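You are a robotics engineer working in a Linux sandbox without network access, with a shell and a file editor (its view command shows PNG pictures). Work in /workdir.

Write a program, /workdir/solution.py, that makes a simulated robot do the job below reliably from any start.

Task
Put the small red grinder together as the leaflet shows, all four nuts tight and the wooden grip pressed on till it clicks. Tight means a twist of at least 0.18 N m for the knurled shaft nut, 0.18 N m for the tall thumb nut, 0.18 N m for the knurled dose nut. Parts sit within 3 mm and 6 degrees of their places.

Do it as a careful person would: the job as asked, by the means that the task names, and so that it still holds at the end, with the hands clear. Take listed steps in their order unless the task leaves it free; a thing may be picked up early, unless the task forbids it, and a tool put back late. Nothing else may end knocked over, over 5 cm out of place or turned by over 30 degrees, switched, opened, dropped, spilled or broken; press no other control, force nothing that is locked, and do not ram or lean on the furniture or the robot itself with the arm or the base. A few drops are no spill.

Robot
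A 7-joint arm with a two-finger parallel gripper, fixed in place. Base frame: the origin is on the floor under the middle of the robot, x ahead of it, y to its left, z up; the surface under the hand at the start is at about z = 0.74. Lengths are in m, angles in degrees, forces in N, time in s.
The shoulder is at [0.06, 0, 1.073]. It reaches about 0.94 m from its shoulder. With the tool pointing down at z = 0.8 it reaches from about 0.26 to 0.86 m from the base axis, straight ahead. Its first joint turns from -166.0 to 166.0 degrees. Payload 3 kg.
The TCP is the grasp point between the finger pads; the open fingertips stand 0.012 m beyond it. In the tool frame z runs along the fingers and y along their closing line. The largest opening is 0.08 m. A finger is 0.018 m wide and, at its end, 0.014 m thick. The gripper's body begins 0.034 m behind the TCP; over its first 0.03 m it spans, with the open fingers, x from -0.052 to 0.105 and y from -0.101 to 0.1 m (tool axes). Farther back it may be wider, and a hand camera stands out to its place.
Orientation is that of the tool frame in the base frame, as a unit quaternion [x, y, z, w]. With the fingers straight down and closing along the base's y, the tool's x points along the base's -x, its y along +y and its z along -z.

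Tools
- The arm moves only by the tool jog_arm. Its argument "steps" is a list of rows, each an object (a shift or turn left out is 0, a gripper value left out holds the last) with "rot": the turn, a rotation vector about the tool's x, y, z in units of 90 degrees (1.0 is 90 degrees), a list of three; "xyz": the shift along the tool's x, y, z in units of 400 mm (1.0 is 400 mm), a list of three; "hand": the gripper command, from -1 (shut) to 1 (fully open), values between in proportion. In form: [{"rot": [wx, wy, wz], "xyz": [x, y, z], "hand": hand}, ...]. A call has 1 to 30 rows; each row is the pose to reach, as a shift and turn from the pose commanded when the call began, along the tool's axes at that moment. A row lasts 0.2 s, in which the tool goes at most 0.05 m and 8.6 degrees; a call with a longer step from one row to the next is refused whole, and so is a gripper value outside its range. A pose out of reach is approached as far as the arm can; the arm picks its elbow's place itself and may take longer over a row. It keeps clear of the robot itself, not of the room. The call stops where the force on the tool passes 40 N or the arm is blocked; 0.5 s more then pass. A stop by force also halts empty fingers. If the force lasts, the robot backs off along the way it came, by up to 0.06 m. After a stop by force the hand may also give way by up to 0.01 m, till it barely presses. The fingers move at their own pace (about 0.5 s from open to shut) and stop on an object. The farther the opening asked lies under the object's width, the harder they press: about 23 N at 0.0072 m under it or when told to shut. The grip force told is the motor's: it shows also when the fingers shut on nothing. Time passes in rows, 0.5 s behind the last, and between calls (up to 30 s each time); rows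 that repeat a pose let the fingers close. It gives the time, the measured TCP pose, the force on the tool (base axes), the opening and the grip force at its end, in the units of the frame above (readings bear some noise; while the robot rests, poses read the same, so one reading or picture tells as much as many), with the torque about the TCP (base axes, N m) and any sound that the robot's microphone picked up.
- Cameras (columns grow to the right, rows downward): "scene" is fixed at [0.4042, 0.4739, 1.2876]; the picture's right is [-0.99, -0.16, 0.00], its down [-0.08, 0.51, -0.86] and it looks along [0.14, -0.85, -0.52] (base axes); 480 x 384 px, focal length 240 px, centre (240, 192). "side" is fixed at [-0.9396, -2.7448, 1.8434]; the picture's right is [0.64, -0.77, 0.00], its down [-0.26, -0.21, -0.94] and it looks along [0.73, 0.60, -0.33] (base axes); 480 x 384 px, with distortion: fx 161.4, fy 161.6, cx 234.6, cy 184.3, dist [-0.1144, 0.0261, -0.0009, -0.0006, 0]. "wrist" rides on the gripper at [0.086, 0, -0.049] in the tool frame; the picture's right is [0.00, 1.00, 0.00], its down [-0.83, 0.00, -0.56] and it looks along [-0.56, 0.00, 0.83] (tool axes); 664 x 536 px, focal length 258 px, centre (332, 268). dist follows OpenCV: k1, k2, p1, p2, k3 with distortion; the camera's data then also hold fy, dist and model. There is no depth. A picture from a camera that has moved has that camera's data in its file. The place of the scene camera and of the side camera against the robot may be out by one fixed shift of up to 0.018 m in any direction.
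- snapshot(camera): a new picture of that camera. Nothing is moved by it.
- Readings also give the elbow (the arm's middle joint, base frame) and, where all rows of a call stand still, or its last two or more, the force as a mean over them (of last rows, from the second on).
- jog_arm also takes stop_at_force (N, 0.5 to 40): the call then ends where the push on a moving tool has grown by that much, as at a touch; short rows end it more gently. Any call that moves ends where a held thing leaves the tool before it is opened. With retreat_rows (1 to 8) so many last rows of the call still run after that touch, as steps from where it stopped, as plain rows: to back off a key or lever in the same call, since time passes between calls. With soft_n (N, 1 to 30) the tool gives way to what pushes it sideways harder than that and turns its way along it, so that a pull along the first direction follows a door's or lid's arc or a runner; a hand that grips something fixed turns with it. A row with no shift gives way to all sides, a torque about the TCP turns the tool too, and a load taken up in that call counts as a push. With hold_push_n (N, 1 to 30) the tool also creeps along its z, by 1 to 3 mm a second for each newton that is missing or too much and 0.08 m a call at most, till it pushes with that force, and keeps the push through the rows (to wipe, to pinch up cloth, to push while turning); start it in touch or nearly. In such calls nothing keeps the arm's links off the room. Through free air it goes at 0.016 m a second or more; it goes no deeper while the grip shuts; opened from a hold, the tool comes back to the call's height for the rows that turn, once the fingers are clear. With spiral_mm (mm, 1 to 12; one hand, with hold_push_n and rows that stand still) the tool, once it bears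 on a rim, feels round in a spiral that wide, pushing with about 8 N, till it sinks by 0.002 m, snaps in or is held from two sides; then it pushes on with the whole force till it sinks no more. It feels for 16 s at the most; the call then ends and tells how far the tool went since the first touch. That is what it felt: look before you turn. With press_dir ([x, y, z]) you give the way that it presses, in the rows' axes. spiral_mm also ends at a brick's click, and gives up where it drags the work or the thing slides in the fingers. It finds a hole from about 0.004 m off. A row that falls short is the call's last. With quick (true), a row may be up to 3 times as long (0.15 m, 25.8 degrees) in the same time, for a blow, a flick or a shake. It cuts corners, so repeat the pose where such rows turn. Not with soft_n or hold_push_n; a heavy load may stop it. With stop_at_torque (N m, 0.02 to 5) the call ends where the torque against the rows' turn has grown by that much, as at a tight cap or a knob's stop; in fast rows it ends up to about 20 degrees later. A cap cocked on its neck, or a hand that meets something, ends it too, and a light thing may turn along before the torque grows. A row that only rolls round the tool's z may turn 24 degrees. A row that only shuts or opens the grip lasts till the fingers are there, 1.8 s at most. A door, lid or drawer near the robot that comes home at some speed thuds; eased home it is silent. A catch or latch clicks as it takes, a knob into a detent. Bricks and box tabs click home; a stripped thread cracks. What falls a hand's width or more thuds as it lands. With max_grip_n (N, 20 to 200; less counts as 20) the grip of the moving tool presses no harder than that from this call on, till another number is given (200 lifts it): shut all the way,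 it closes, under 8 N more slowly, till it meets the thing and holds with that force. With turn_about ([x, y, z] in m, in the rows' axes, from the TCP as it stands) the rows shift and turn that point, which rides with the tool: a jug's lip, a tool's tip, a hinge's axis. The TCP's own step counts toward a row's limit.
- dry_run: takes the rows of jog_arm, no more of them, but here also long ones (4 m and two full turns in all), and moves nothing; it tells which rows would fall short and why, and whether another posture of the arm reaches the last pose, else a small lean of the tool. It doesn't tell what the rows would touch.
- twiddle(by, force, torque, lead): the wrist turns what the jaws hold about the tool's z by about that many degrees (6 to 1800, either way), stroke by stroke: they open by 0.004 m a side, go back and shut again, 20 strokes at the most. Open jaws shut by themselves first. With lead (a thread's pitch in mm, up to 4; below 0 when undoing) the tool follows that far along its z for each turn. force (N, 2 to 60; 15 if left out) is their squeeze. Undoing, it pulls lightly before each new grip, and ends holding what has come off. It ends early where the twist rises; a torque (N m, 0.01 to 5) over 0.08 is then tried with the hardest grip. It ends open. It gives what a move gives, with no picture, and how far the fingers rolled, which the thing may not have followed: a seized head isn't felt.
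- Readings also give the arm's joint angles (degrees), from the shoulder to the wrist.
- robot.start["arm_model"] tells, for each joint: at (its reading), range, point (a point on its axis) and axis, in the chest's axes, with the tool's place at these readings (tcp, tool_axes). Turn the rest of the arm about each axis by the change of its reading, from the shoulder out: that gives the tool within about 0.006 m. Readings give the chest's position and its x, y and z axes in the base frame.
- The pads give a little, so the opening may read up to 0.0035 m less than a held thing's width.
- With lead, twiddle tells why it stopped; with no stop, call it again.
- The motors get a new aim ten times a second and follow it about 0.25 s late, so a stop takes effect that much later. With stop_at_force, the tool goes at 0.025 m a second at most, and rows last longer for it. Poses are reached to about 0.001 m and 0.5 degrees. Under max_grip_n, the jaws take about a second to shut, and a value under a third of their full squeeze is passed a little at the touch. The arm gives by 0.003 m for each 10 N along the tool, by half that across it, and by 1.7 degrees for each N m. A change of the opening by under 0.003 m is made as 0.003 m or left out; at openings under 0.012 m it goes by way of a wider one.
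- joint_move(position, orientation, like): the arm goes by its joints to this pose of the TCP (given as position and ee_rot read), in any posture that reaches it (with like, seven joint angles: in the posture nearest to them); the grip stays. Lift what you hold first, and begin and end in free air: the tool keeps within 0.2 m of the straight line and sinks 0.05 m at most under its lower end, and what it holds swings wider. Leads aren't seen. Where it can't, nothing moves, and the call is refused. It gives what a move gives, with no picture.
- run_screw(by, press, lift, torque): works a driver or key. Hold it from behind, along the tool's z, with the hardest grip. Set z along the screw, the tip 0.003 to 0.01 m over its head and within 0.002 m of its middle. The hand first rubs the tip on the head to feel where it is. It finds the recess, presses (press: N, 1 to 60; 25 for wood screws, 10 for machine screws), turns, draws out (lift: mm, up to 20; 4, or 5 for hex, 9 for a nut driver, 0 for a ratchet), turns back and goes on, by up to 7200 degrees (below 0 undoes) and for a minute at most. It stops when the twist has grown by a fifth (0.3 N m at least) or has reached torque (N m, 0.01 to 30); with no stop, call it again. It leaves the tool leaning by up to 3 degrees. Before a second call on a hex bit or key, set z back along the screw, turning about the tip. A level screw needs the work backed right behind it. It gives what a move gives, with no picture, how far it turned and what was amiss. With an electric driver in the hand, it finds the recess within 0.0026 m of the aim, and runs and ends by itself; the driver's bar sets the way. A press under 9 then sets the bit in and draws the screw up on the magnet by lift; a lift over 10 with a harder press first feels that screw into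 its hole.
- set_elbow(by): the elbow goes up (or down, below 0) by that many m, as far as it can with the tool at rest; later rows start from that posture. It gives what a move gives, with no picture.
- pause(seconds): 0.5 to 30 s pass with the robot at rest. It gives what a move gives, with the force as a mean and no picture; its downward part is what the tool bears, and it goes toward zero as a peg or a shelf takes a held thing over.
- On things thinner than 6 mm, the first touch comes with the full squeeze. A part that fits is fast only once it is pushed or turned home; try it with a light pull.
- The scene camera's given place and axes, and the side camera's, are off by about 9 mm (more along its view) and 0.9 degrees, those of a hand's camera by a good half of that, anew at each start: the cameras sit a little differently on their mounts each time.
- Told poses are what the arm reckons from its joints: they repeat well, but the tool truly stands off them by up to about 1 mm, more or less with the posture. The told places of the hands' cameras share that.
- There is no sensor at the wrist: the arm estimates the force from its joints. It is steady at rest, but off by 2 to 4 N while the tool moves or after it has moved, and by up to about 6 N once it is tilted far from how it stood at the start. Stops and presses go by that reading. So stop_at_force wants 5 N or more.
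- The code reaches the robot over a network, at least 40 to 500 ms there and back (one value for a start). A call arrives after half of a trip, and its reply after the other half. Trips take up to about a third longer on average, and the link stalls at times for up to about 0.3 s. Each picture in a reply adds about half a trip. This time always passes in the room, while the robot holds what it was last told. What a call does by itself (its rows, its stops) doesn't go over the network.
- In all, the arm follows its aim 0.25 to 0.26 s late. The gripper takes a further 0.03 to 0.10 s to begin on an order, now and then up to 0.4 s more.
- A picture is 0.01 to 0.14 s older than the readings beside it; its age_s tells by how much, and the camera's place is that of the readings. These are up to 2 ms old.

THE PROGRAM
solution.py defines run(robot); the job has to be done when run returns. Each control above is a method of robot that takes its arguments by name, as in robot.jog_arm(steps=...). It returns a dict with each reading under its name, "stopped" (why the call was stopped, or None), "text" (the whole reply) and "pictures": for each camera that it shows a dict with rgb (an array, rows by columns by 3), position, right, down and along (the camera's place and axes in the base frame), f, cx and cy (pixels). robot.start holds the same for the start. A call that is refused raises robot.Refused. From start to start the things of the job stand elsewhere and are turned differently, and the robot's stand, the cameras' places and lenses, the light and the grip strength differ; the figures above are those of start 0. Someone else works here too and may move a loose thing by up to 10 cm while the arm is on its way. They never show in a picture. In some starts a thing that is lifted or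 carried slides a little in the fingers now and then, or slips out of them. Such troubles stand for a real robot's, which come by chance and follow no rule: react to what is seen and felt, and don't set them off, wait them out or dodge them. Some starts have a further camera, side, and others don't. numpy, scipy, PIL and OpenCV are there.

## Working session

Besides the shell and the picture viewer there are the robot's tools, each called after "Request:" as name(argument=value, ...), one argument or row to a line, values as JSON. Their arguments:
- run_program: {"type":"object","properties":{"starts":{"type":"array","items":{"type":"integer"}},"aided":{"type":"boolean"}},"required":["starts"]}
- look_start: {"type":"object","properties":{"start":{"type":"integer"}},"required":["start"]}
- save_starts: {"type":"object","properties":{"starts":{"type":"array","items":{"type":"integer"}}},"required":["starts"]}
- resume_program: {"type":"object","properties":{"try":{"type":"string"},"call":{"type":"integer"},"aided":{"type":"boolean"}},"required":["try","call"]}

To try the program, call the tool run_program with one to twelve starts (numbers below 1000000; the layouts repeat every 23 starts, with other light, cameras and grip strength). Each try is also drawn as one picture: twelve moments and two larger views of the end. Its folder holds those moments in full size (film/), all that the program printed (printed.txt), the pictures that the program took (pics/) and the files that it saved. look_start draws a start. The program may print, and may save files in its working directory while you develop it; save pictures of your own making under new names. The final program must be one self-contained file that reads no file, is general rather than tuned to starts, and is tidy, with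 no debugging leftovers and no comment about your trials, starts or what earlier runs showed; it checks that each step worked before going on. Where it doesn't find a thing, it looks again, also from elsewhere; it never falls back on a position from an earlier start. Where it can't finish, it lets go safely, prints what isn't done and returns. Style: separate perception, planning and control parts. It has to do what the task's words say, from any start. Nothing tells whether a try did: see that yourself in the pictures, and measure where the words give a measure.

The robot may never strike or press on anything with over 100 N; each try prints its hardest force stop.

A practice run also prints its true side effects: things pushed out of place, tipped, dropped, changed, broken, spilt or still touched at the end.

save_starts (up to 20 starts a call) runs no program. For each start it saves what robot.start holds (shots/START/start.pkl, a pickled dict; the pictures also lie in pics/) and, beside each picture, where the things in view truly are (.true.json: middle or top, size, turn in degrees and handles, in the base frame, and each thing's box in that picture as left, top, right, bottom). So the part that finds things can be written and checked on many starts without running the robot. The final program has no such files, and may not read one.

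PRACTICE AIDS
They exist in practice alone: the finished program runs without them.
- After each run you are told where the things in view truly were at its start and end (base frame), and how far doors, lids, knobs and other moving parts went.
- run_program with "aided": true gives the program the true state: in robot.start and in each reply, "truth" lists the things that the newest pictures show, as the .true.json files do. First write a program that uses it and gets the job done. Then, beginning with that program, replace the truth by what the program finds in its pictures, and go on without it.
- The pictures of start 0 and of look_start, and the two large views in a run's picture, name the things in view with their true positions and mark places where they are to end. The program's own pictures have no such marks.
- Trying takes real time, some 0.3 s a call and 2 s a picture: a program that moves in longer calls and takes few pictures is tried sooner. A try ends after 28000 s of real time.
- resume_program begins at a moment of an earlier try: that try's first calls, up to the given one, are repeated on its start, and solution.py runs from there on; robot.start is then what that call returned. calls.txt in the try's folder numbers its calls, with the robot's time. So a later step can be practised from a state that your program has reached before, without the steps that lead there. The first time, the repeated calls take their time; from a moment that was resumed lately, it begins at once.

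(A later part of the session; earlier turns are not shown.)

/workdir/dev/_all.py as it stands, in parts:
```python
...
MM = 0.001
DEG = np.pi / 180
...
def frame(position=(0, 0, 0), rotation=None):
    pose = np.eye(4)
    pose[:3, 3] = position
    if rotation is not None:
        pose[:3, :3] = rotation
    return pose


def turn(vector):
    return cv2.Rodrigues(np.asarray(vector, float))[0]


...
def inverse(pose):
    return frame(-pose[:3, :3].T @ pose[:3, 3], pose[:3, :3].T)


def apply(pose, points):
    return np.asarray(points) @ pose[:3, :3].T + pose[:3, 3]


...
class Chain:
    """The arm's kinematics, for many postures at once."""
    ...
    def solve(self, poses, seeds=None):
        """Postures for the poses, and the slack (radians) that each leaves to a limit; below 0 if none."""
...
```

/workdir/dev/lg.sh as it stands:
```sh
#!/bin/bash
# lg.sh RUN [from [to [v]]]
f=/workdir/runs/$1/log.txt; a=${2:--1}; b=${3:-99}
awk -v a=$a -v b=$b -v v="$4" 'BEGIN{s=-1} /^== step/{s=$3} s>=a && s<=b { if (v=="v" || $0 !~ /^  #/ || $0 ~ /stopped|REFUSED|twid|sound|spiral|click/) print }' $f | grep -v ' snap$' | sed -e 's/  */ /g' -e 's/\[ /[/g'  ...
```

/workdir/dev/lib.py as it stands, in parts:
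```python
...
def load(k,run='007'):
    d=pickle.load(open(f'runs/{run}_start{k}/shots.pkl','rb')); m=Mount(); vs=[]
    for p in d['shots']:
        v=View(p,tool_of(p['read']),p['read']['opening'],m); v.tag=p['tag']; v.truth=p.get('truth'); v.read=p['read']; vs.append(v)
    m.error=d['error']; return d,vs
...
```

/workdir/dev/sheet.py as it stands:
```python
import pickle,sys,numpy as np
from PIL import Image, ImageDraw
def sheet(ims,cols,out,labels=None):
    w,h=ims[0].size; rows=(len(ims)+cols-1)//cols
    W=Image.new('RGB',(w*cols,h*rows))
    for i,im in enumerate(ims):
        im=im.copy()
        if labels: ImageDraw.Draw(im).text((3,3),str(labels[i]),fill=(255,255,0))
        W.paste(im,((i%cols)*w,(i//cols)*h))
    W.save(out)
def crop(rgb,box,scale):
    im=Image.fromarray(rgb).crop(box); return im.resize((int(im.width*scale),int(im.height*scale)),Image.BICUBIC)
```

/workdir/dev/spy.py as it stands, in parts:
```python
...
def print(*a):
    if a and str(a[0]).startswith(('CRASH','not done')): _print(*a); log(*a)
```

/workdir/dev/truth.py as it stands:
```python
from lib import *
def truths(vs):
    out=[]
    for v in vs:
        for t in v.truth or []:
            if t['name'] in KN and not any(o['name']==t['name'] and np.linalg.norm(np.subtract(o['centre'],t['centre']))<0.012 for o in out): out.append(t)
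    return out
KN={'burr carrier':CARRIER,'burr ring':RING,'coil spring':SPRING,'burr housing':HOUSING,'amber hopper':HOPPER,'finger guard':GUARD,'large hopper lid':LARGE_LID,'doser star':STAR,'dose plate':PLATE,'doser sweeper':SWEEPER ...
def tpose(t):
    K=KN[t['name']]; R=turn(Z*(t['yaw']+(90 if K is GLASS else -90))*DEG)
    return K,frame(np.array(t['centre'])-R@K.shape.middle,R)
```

```bash
cd /workdir && W=230 dev/lg.sh 012_start11 16 18 | head -70; echo; W=200 dev/lg.sh 012_start11 18 18 v | head -60
```

```text
== step 16 finger guard (call 555)
 plan 0s finger guard direct 0.9 [c0.2 lean14 w14 o27 at[-132.3 -357.6 36.9] q[73 68 2 52 6 48 -30]] -> [c0.3 lean15 w14 o27 at[0. -0. 235.5] q[49 5 1 125 14 38 -45]]
 confirm finger guard True s0.89 n3 d[0.2 -0.5 0.3] r[-0.3 -0. 0.] TRUTH off[0.3 0.9 1.] tilt0 yaw138
 grip finger guard s0.61 n178 o13.2 d[-0.1 -0. -0.3] r[0.1 -0.2 -0.] TRUTH off[0.3 0.8 0.7] tilt0 yaw138
 track s0.80 TRUTH off[0.1 0.8 0.2] tilt0 yaw123
 inspect finger guard s0.76 d[0.6 0.7 0.7] r[0.2 0. 0.] TRUTH off[-0.5 -0.4 -1.2] tilt0 yaw123
== step 17 large lid (call 591)
 elbow [0.3068, 0.0841, 1.269]
 plan 0s large lid direct 0.5 [c0.3 lean15 w16 o29 at[-92.5 189.3 14.7] q[27 50 6 92 16 40 -102]] -> [c0.3 lean15 w16 o29 at[0. -0. 291.] q[49 3 0 123 13 42 -44]]
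 confirm large lid True s0.96 n3 d[0. -0. -0.] r[-0. 0. 0.] TRUTH off[0.4 0.4 0.1] tilt0 yaw19
 grip large lid s0.69 n159 o16.6 d[0.3 0.2 -0.2] r[-0. -0.1 0.] TRUTH off[0.2 1. 0.] tilt0 yaw19
 track s0.76 TRUTH off[0.5 0.6 0.2] tilt0 yaw-16
 #617 [6, 6.0] t1572 [0.4 1.1 301.2] l15 F[1.5 -0.2 0.1] o16.6 g26 q[17 3 33 124 10 42 -42] stopped in row 6 (force)
 inspect large lid s0.74 d[0.5 0.4 0.4] r[0.3 -0.3 0.] TRUTH off[0.3 0.6 -0.4] tilt0 yaw-16
== step 18 grounds tray (call 627)
 plan 0s grounds tray direct 7.3 [c1.9 lean15 w2 o16S at[117.2 144.3 8.3] q[20 27 6 153 -3 -15 -13]] -> [c5.4 lean15 w2 o16S at[168. -0. 24.] q[49 20 -1 165 1 -20 2]]
 confirm grounds tray True s0.93 n3 d[0.4 0.3 -0.2] r[0.1 -0.1 -0.2] TRUTH off[0.9 1.4 0.3] tilt0 yaw-4
 grip grounds tray s0.67 n232 o2.4 d[0.1 0.4 -0.] r[-0. 0.4 -0.] TRUTH off[0.5 1.1 0.1] tilt0 yaw-4
 SETBACK there is no free way
 elbow [0.0819, 0.161, 1.3563]
 posture [-77 -47 142 105 54 55 -146] planned [63 41 6 107 17 39 -126] crowding [0. 0.]
 track s0.62 SLID d[-1.1 0. 1.2] r[0.3 0. 0.1] TRUTH off[-2.6 1.5 0.7] tilt1 yaw135
 elbow [0.056, 0.1401, 1.3682]
 posture [-63 -13 133 136 16 36 -62] planned [69 9 0 136 0 35 -50] crowding [0. 0.]
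 elbow [0.0761, 0.1959, 1.3341]
 posture [-85 -23 156 116 14 44 -177] planned [72 21 0 116 0 42 -168] crowding [0. 0.]
 plan 0s grounds tray direct 5.7 [c0.3 lean14 w2 o16 at[102.6 -198.1 6.7] q[64 41 5 107 15 38 -123]] -> [c5.4 lean15 w2 o16S at[168. -0. 24.] q[49 20 -1 165 1 -20 2]]
 elbow [0.0969, 0.221, 1.311]
 posture [-78 -45 143 106 50 54 -143] planned [64 41 5 107 15 38 -123] crowding [0. 0.]
 confirm grounds tray True s0.67 n1 d[-2.6 -1.7 -0.3] r[-0.4 1. -0.5] TRUTH off[-2.8 3.1 1.6] tilt0 yaw134
 confirm grounds tray True s0.79 n3 d[2.8 0.2 1.6] r[0.8 -0.9 -0.1] TRUTH off[-0.9 1.3 -0.1] tilt0 yaw134
 grip grounds tray s0.74 n232 o2.4 d[0.1 0.5 -0.] r[0.1 -0.5 -0.] TRUTH off[-1.6 0.4 0.] tilt0 yaw134
 SETBACK there is no free way
 elbow [0.0279, 0.0711, 1.3898]
 posture [32 34 34 128 -66 34 119] planned [82 32 -15 131 -24 14 93] crowding [0. 0.]
 track s0.83 TRUTH off[1. -0.8 -0.2] tilt0 yaw-45
 #689 [14, 5] t1721 [89.2 -131.5 34.2] l15 F[0.1 1.4 0.6] o2.4 g25 q[36 34 29 127 -65 31 119] stopped in row 7 (force)
 #690 [9, 5] t1722 [89. -132.1 33.1] l14 F[1.1 0.6 0.3] o2.4 g25 q[38 33 27 127 -64 30 118] stopped in row 4 (force)
 elbow [0.1662, 0.1489, 1.3439]
 elbow [0.1989, 0.2101, 1.2799]
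 plan 0s None
 SETBACK the hand cannot get at the grounds tray
 plan 0s None
 SETBACK the hand cannot get at the grounds tray
 plan 0s grounds tray direct 6.1 [c0.7 lean17 w2 o16 at[26.8 -139.3 12.5] q[84 32 -16 130 -30 16 101]] -> [c5.4 lean15 w2 o16S at[168. -0. 24.] q[49 20 -1 165 1 -20 2]]
 confirm grounds tray True s0.56 n3 d[0.8 -0.6 2.1] r[-2. -1.9 -0.8] TRUTH off[3.2 -3.3 7.1] tilt11 yaw-44
 SETBACK the grounds tray is not where it was
 plan 0s None
 SETBACK the hand cannot get at the grounds tray
 elbow [0.1939, 0.18, 1.3099]
 plan 0s grounds tray direct 7.3 [c1.9 lean24 w2 o16 at[25.7 -140.5 17.3] q[88 33 -19 129 -44 18 114]] -> [c5.4 lean15 w2 o16S at[168. -0. 24.] q[49 20 -1 165 1 -20 2]]
 confirm grounds tray True s0.55 n1 d[2.2 -2.4 -0.4] r[-0.6 0.5 -0.9] TRUTH off[2.7 -2.5 5.] tilt11 yaw-44
 confirm grounds tray True s0.59 n3 d[-1.5 -0.1 0.3] r[0.3 0.8 -0.] TRUTH off[1.6 -1.6 4.7] tilt11 yaw-44
 grip grounds tray s0.32 n136 o2.7 d[-0.5 0.5 -0.8] r[0. -0.3 -0.1] TRUTH off[1.5 -1.8 3.5] tilt11 yaw-45
 SETBACK there is no free way
 track s0.63 SLID d[-1. -0. 1.8] r[-0. -0.3 0.1] TRUTH off[1.1 2.3 -0.3] tilt2 yaw45
 #766 [13, 5] t1878 [111.4 -175. 21.6] l14 F[1.4 -0.3 2.8] o2.5 g25 q[71 31 6 134 41 2 -56] stopped in row 13 (force)
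 #767 [2, 5] t1879 [111.4 -175.7 21.4] l14 F[1.2 -0.4 2.4] o2.5 g25 q[71 31 5 134 41 2 -55] stopped in row 2 (force)
 confirm grounds tray True s0.92 n2 d[-3.2 -0.6 -1.1] r[1.5 1.8 0.] TRUTH off[0.2 3. 6.1] tilt4 yaw46
 plan 0s grounds tray direct 5.8 [c0.5 lean14 w2 o16 at[118.9 -241.7 6.9] q[84 41 0 105 0 47 -187]] -> [c5.4 lean15 w2 o16S at[168. -0. 24.] q[49 20 -1 165 1 -20 2]]
 confirm grounds tray True s0.69 n1 d[3. -2.2 -1.8] r[2.7 -0.8 1.1] TRUTH off[0.4 -0.9 7.9] tilt4 yaw46
 confirm grounds tray True s0.73 n3 d[-1.5 1.8 1.2] r[0.8 1.3 -0.6] TRUTH off[0.7 1.2 6.8] tilt4 yaw46
 grip grounds tray s0.54 n177 o2.4 d[-0.1 0.6 -0.4] r[-0.1 -0.5 0.1] TRUTH off[1. 0.8 6.3] tilt4 yaw46
 SETBACK there is no free way
 track s0.71 TRUTH off[0.2 1.4 6.2] tilt7 yaw135
 #794 [14, 5] t1930 [122.4 -137.2 21.3] l14 F[0. 1. -0.2] o2.4 g25 q[95 31 -23 137 -12 11 87] stopped in row 14 (force)
 #795 [3, 5] t1932 [122.8 -138.1 19.8] l15 F[0.2 0.4 0.4] o2.4 g25 q[96 32 -24 137 -12 11 88] stopped in row 3 (force)
 plan 0s grounds tray direct 5.8 [c0.6 lean17 w2 o16 at[58.2 -143.9 8.2] q[86 38 -13 118 -23 20 99]] -> [c5.2 lean15 w2 o16S at[168. -0. 24.] q[76 21 -9 162 9 -17 14]]
 confirm grounds tray True s0.70 n3 d[0.7 0.2 0.5] r[1.3 -0.7 -0.2] TRUTH off[2.2 -1.4 7.2] tilt6 yaw134
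 grip grounds tray s0.41 n160 o2.5 d[-0.2 0.7 -0.4] r[0.3 -0.2 -0.3] TRUTH off[2.6 -1.4 7.3] tilt8 yaw134

== step 18 grounds tray (call 627)
 #628 [10] t1587 [152.8 183.3 160.6] l0 F[1.3 1.1 1.4] o28.6 g0 q[12 0 17 148 0 32 -70]
 #629 [1] t1588 [152.8 183.3 160.6] l0 F[1.1 1.2 1.3] o28.6 g0 q[12 0 17 148 0 32 -70]
 #632 [21] t1594 [116.2 121.6 168.5] l12 F[1. -0.7 1.5] o28.6 g0 q[18 4 18 140 16 40 63]
 #633 [1] t1595 [116.4 121.6 168.6] l12 F[0.8 -0.7 1.1] o28.6 g0 q[18 4 18 140 16 40 63]
 plan 0s grounds tray direct 7.3 [c1.9 lean15 w2 o16S at[117.2 144.3 8.3] q[20 27 6 153 -3 -15 -13]] -> [c5.4 lean15 w2 o16S at[168. -0. 24.] q[49 20 -1 165 1 -20 2]]
 #636 [1] h15 t1597 [116.4 121.6 168.6] l12 F[0.9 -0.6 1.1] o15.8 g0 q[18 4 18 140 16 40 63]
 #637 [13] t1601 [161.4 190.4 137.] l15 F[0.6 0.9 0.9] o15.8 g0 q[11 2 19 158 16 6 -27]
 #638 [17, 8] t1605 [161.5 190.4 57.3] l15 F[0.8 -0.2 1.5] o15.8 g0 q[15 19 14 155 12 -9 -25]
 confirm grounds tray True s0.93 n3 d[0.4 0.3 -0.2] r[0.1 -0.1 -0.2] TRUTH off[0.9 1.4 0.3] tilt0 yaw-4
 #641 [1] t1607 [160.8 190.5 48.4] l16 F[0.5 0.1 0.6] o15.8 g0 q[12 21 17 155 10 -10 -26]
 #642 [11, 6.0] t1610 [160.8 190.3 18.4] l15 F[1.1 -0.5 0.4] o15.8 g0 q[13 27 15 152 10 -14 -26]
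 #643 [1] h0 t1610 [160.8 190.1 18.3] l15 F[1.3 -0.4 0.9] o2.4 g25 q[13 27 15 152 10 -14 -26]
 grip grounds tray s0.67 n232 o2.4 d[0.1 0.4 -0.] r[-0. 0.4 -0.] TRUTH off[0.5 1.1 0.1] tilt0 yaw-4
 #646 [2, 12] t1613 [160.7 190.2 21.6] l15 F[1. -0.3 -1.2] o2.4 g25 q[13 27 15 153 10 -14 -26]
 #647 [12, 12] t1616 [204.1 201.5 22.6] l15 F[1.9 1.4 -1.4] o2.4 g25 q[5 25 17 159 6 -18 -27]
 #648 [7, 12] t1618 [204.5 201.8 47.7] l15 F[0.2 0.7 -1.4] o2.4 g25 q[3 19 20 161 5 -13 -25]
 SETBACK there is no free way
 #649 [30, 12] t1625 [203.8 201.9 195.] l15 F[1.1 0. -1.3] o2.4 g25 q[-116 20 132 163 -27 19 -1]
 #650 [26, 12] t1631 [203.7 201.7 323.9] l15 F[1.3 1.1 -1.3] o2.4 g25 q[-121 39 145 155 -25 46 1]
 #651 [23] t1636 [38.4 -203.7 323.7] l16 F[-0.1 0.4 -1.3] o2.4 g25 q[-68 -21 128 100 31 77 -129]
 elbow [0.0819, 0.161, 1.3563]
 #652 set_[0.01] t1638 [38.7 -203.6 324.] l16 F[-0.7 0. -1.] o2.4 g25 q[-80 -17 142 100 25 75 -125]
 #653 [30, 8] t1644 [38.4 -202.9 175.5] l16 F[-0.1 -0.5 2.] o2.4 g25 q[-76 -30 140 108 39 62 -137]
 #654 [27, 8] t1650 [37.9 -202.8 44.] l15 F[0.4 -0.7 1.5] o2.4 g25 q[-77 -47 142 105 54 55 -146]
 posture [-77 -47 142 105 54 55 -146] planned [63 41 6 107 17 39 -126] crowding [0. 0.]
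 track s0.62 SLID d[-1.1 0. 1.2] r[0.3 0. 0.1] TRUTH off[-2.6 1.5 0.7] tilt1 yaw135
 #657 [14, 5] t1655 [36.8 -203.1 18.3] l15 F[-0.4 -0.6 5.] o2.4 g26 q[-78 -50 143 103 56 54 -148]
 #658 [1] h16 t1656 [36.9 -203.1 18.2] l15 F[-0.3 -0.3 1.] o16.3 g0 q[-78 -50 143 103 56 54 -148]
 #659 [9, 12] t1658 [37.4 -202.9 49.9] l16 F[0.2 -0.8 -0.2] o16.3 g0 q[-76 -47 141 105 54 56 -146]
 #660 [21] t1664 [119. -146.1 161.2] l0 F[0.4 0.9 1.3] o16.3 g0 q[-42 -24 112 134 34 42 -74]
 elbow [0.056, 0.1401, 1.3682]
 #661 set_[0.02] t1665 [119.4 -146.4 161.1] l0 F[0.9 0.4 0.8] o16.3 g0 q[-63 -13 133 135 16 37 -62]
 #662 [1] t1666 [119.6 -146.3 161.3] l0 F[1. 0.5 1.] o16.3 g0 q[-62 -13 133 136 16 36 -62]
 posture [-63 -13 133 136 16 36 -62] planned [69 9 0 136 0 35 -50] crowding [0. 0.]
 #665 [18] t1671 [49.1 -208.2 161.9] l0 F[-0.8 0.9 0.1] o16.3 g0 q[-72 -27 142 116 23 46 -183]
 elbow [0.0761, 0.1959, 1.3341]
 #666 set_[0.01] t1672 [49.2 -208.2 162.1] l0 F[-0.6 1.1 -0.1] o16.3 g0 q[-85 -23 156 116 14 44 -177]
 #667 [1] t1673 [49.3 -208.2 161.9] l0 F[-0.6 1.1 -0.1] o16.3 g0 q[-85 -23 156 116 14 44 -177]
 posture [-85 -23 156 116 14 44 -177] planned [72 21 0 116 0 42 -168] crowding [0. 0.]
 plan 0s grounds tray direct 5.7 [c0.3 lean14 w2 o16 at[102.6 -198.1 6.7] q[64 41 5 107 15 38 -123]] -> [c5.4 lean15 w2 o16S at[168. -0. 24.] q[49 20 -1 165 1 -20 2]]
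 #670 [1] h15 t1675 [49.3 -208.2 162.] l0 F[-0.5 1.1 -0.1] o16.3 g0 q[-85 -23 156 116 14 44 -177]
 #671 [18] t1680 [39. -203.1 135.5] l14 F[-0.1 -0.3 1.] o16.3 g0 q[-73 -36 136 108 44 60 -139]
 elbow [0.0969, 0.221, 1.311]
 #672 set_[0.02] t1681 [39.1 -203.3 135.6] l14 F[-0.9 -0.9 1.4] o16.3 g0 q[-92 -29 158 109 30 53 -131]
 #673 [16, 8] t1685 [39. -203.6 55.4] l14 F[0. -0.1 2.7] o16.3 g0 q[-78 -45 143 106 50 54 -143]
 posture [-78 -45 143 106 50 54 -143] planned [64 41 5 107 15 38 -123] crowding [0. 0.]
 confirm grounds tray True s0.67 n1 d[-2.6 -1.7 -0.3] r[-0.4 1. -0.5] TRUTH off[-2.8 3.1 1.6] tilt0 yaw134
 confirm grounds tray True s0.79 n3 d[2.8 0.2 1.6] r[0.8 -0.9 -0.1] TRUTH off[-0.9 1.3 -0.1] tilt0 yaw134
 #676 [1] t1687 [40.3 -200.9 47.7] l14 F[0. 0.4 1.9] o16.3 g0 q[-78 -45 143 106 51 53 -144]
 #677 [10, 6.0] t1689 [39.9 -201.7 19.] l14 F[0.3 -1.1 2.3] o16.3 g0 q[-77 -50 142 105 56 53 -147]
 #678 [1] h0 t1690 [39.9 -201.7 19.1] l14 F[0.2 -1. 2.3] o2.4 g25 q[-77 -50 142 105 56 53 -147]
 grip grounds tray s0.74 n232 o2.4 d[0.1 0.5 -0.] r[0.1 -0.5 -0.] TRUTH off[-1.6 0.4 0.] tilt0 yaw134
 #681 [7, 12] t1693 [40.9 -201.5 43.9] l14 F[-0.1 -0.2 -1.2] o2.4 g25 q[-75 -47 140 106 55 55 -146]
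 SETBACK there is no free way
 #682 [30] t1702 [79.1 -141.4 399.7] l12 F[1. -0.1 1.] o2.4 g24 q[-10 -29 70 119 21 63 2]
 #683 [7] t1704 [88.8 -131.5 323.9] l14 F[0.9 0.8 -0.4] o2.4 g26 q[-13 -27 77 127 17 54 55]
 elbow [0.0279, 0.0711, 1.3898]
 #684 set_[0.03] t1705 [89.1 -132. 323.9] l15 F[1.2 1.2 -0.8] o2.4 g24 q[5 -11 63 128 -4 52 70]
 #685 [30, 8] t1712 [89.7 -132. 174.3] l15 F[-0.3 0.2 0.3] o2.4 g25 q[12 17 57 132 -45 41 102]
```

View /workdir/runs/012_start11/film.png

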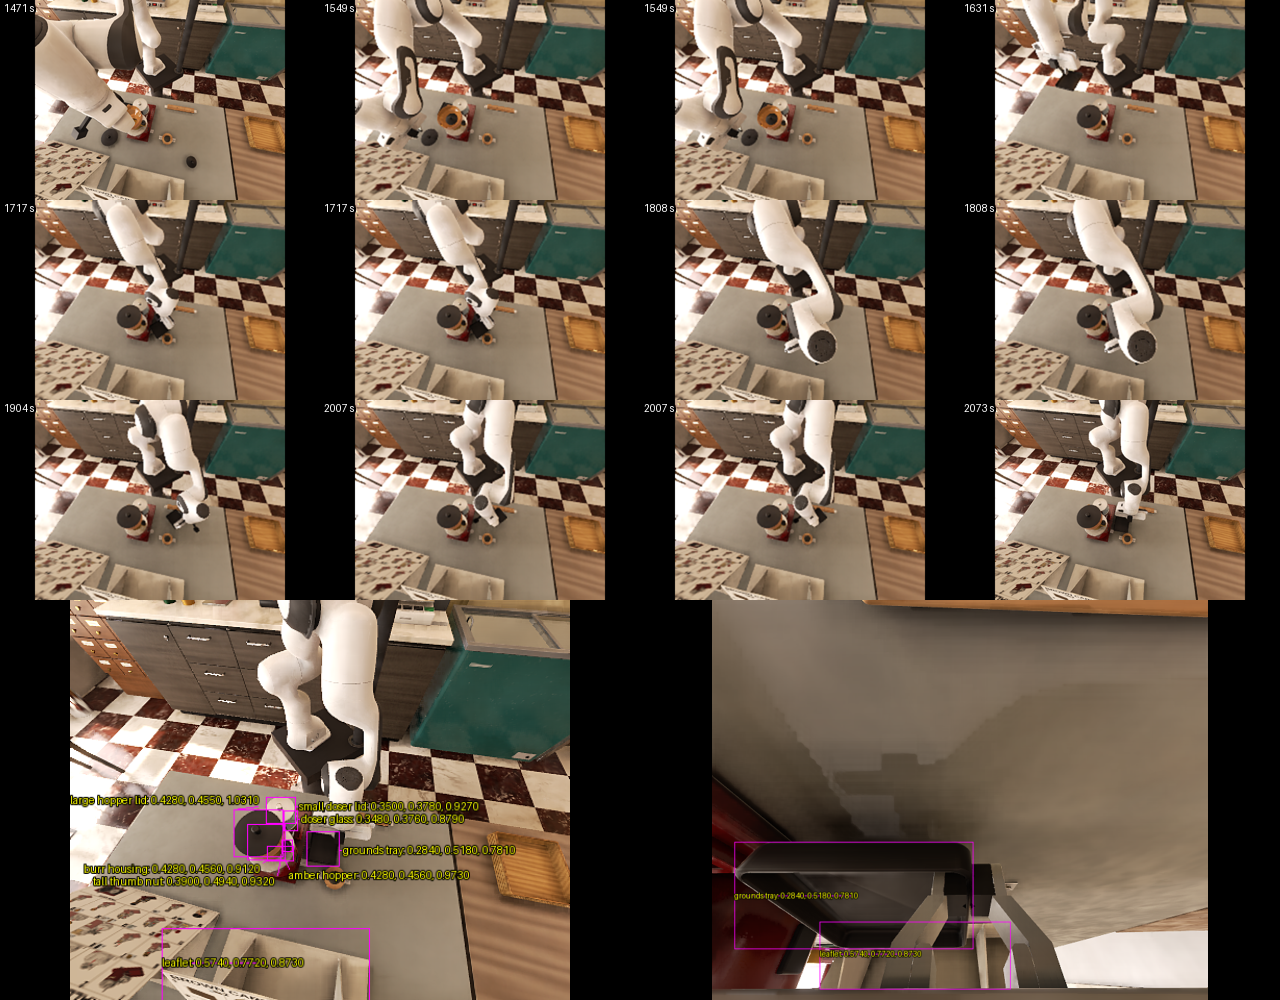

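```bash
cd /workdir && cat dev/t_comp.py | head -14; cat > dev/t.py <<'E'
from lib import *
for k in range(12):
    d=pickle.load(open(f'runs/007_start{k}/shots.pkl','rb')); body=d['body']; C=Chain(d['start'])
    s=apply(inverse(body),C.shoulder)*1000
    out=[]
    for x,y,lean,z in ((261,49,0,30),(261,-49,0,30),(261,49,0,130),(216,49,0,30),(216,-49,0,30)):
        T=body@frame(np.array([x,y,z])*MM,turn(Y*lean*DEG)@np.diag([1.,-1,-1])); q,sl=C.solve(T[None]); out.append(int(q[0,3]/DEG))
    print(k,s.round(),out, np.degrees(C.high[3]))
print(np.degrees(C.low),np.degrees(C.high))
E
python3 dev/t.py; python3 - <<'E'
import pickle
t=pickle.load(open('/workdir/runs/012_start11/trace.pkl','rb'))
for r in t['replies']:
    if r[0] in (649,652): print(r[3]['text'])
E
```

```text
from truth import *
import _all
from collections import defaultdict
KINDS={k.name:k for k in vars(_all).values() if isinstance(k,Kind)}
def found(k): return [Thing(KINDS[n],P) for n,P in pickle.load(open(f'dev/found{k}.pkl','rb'))]
def comps(kind,pose,views,body,screens):
    E,I,O,C=[],[],[],[]
    for v in views:
        E.append(support(kind.shape,pose,v,screens)); tint=v.tint(kind.tint,body)/255; sil=v.paint(np.zeros_like(v.clear),kind.shape,pose); free=v.uncovered(screens)>0
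        I.append(tint[(sil>0)&free]); O.append(tint[(cv2.dilate(sil,np.ones((7,7)))>sil)&free])
        _,px,_=visible_outline(v,kind.shape,pose,screens,1.0); m=np.zeros_like(sil); px=np.round(px).astype(int); m[px[:,1],px[:,0]]=1
        m=(sil>cv2.dilate(m,np.ones((3,3))))&free; C.append(np.linalg.norm(v.grain[m],axis=1))
    return [np.concatenate(x).mean() if len(np.concatenate(x)) else 0 for x in (E,I,O,C)]
if __name__=='__main__':
0 [532. 129. 333.] [173, 166, 174, 166, 160] 174.0
1 [633.  15. 333.] [158, 157, 161, 150, 149] 174.0
2 [532. 114. 333.] [173, 167, 174, 166, 161] 174.0
3 [565. 169. 333.] [166, 158, 169, 159, 151] 174.0
4 [582.  64. 333.] [166, 163, 170, 159, 156] 174.0
5 [582.  66. 333.] [166, 163, 170, 159, 156] 174.0
6 [665.  21. 333.] [152, 152, 155, 144, 144] 174.0
7 [564. 124. 333.] [168, 162, 171, 161, 155] 174.0
8 [583.  62. 333.] [166, 163, 170, 159, 156] 174.0
9 [412. 273. 333.] [174, 161, 174, 170, 157] 174.0
10 [633. -84. 333.] [154, 158, 157, 147, 150] 174.0
11 [583.  62. 333.] [166, 163, 170, 159, 156] 174.0
[-164.  -99. -164.    6. -164.  -33. -209.] [164.  99. 164. 174. 164. 179. 119.]
time: 1625.3
position: [0.4263, 0.1693, 0.935]
ee_rot: [-0.354, 0.926, 0.048, 0.124]
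force: [1.1, 0.0, -1.3]
ft_torque: [0.06, 0.33, -0.19]
opening: 0.0024
grasp_force: 25.2
joint angles: [-115.5, 20.3, 132.2, 162.9, -27.0, 18.8, -0.6]
elbow: [0.09, -0.0779, 1.3891]
joints allow a turn about the tool's z of: [140.0, -240.0]
chest position: [0.0, -0.0001, 1.0729]
chest axes: [[1.0, 0.0, 0.0], [0.0, 1.0, 0.0], [0.0, 0.0, 1.0]]
stops so far: 1, the hardest at 40 N
time: 1637.5
position: [0.2566, 0.5729, 1.064]
ee_rot: [0.991, 0.001, -0.135, -0.001]
force: [-0.7, 0.0, -1.0]
ft_torque: [-0.05, 0.16, -0.05]
opening: 0.0024
grasp_force: 25.1
joint angles: [-79.8, -17.0, 142.5, 100.3, 25.0, 74.9, -125.2]
elbow: [0.0819, 0.161, 1.3563]
chest position: [0.0, -0.0001, 1.0729]
chest axes: [[1.0, 0.0, 0.0], [0.0, 1.0, 0.0], [0.0, 0.0, 1.0]]
stops so far: 1, the hardest at 40 N
```

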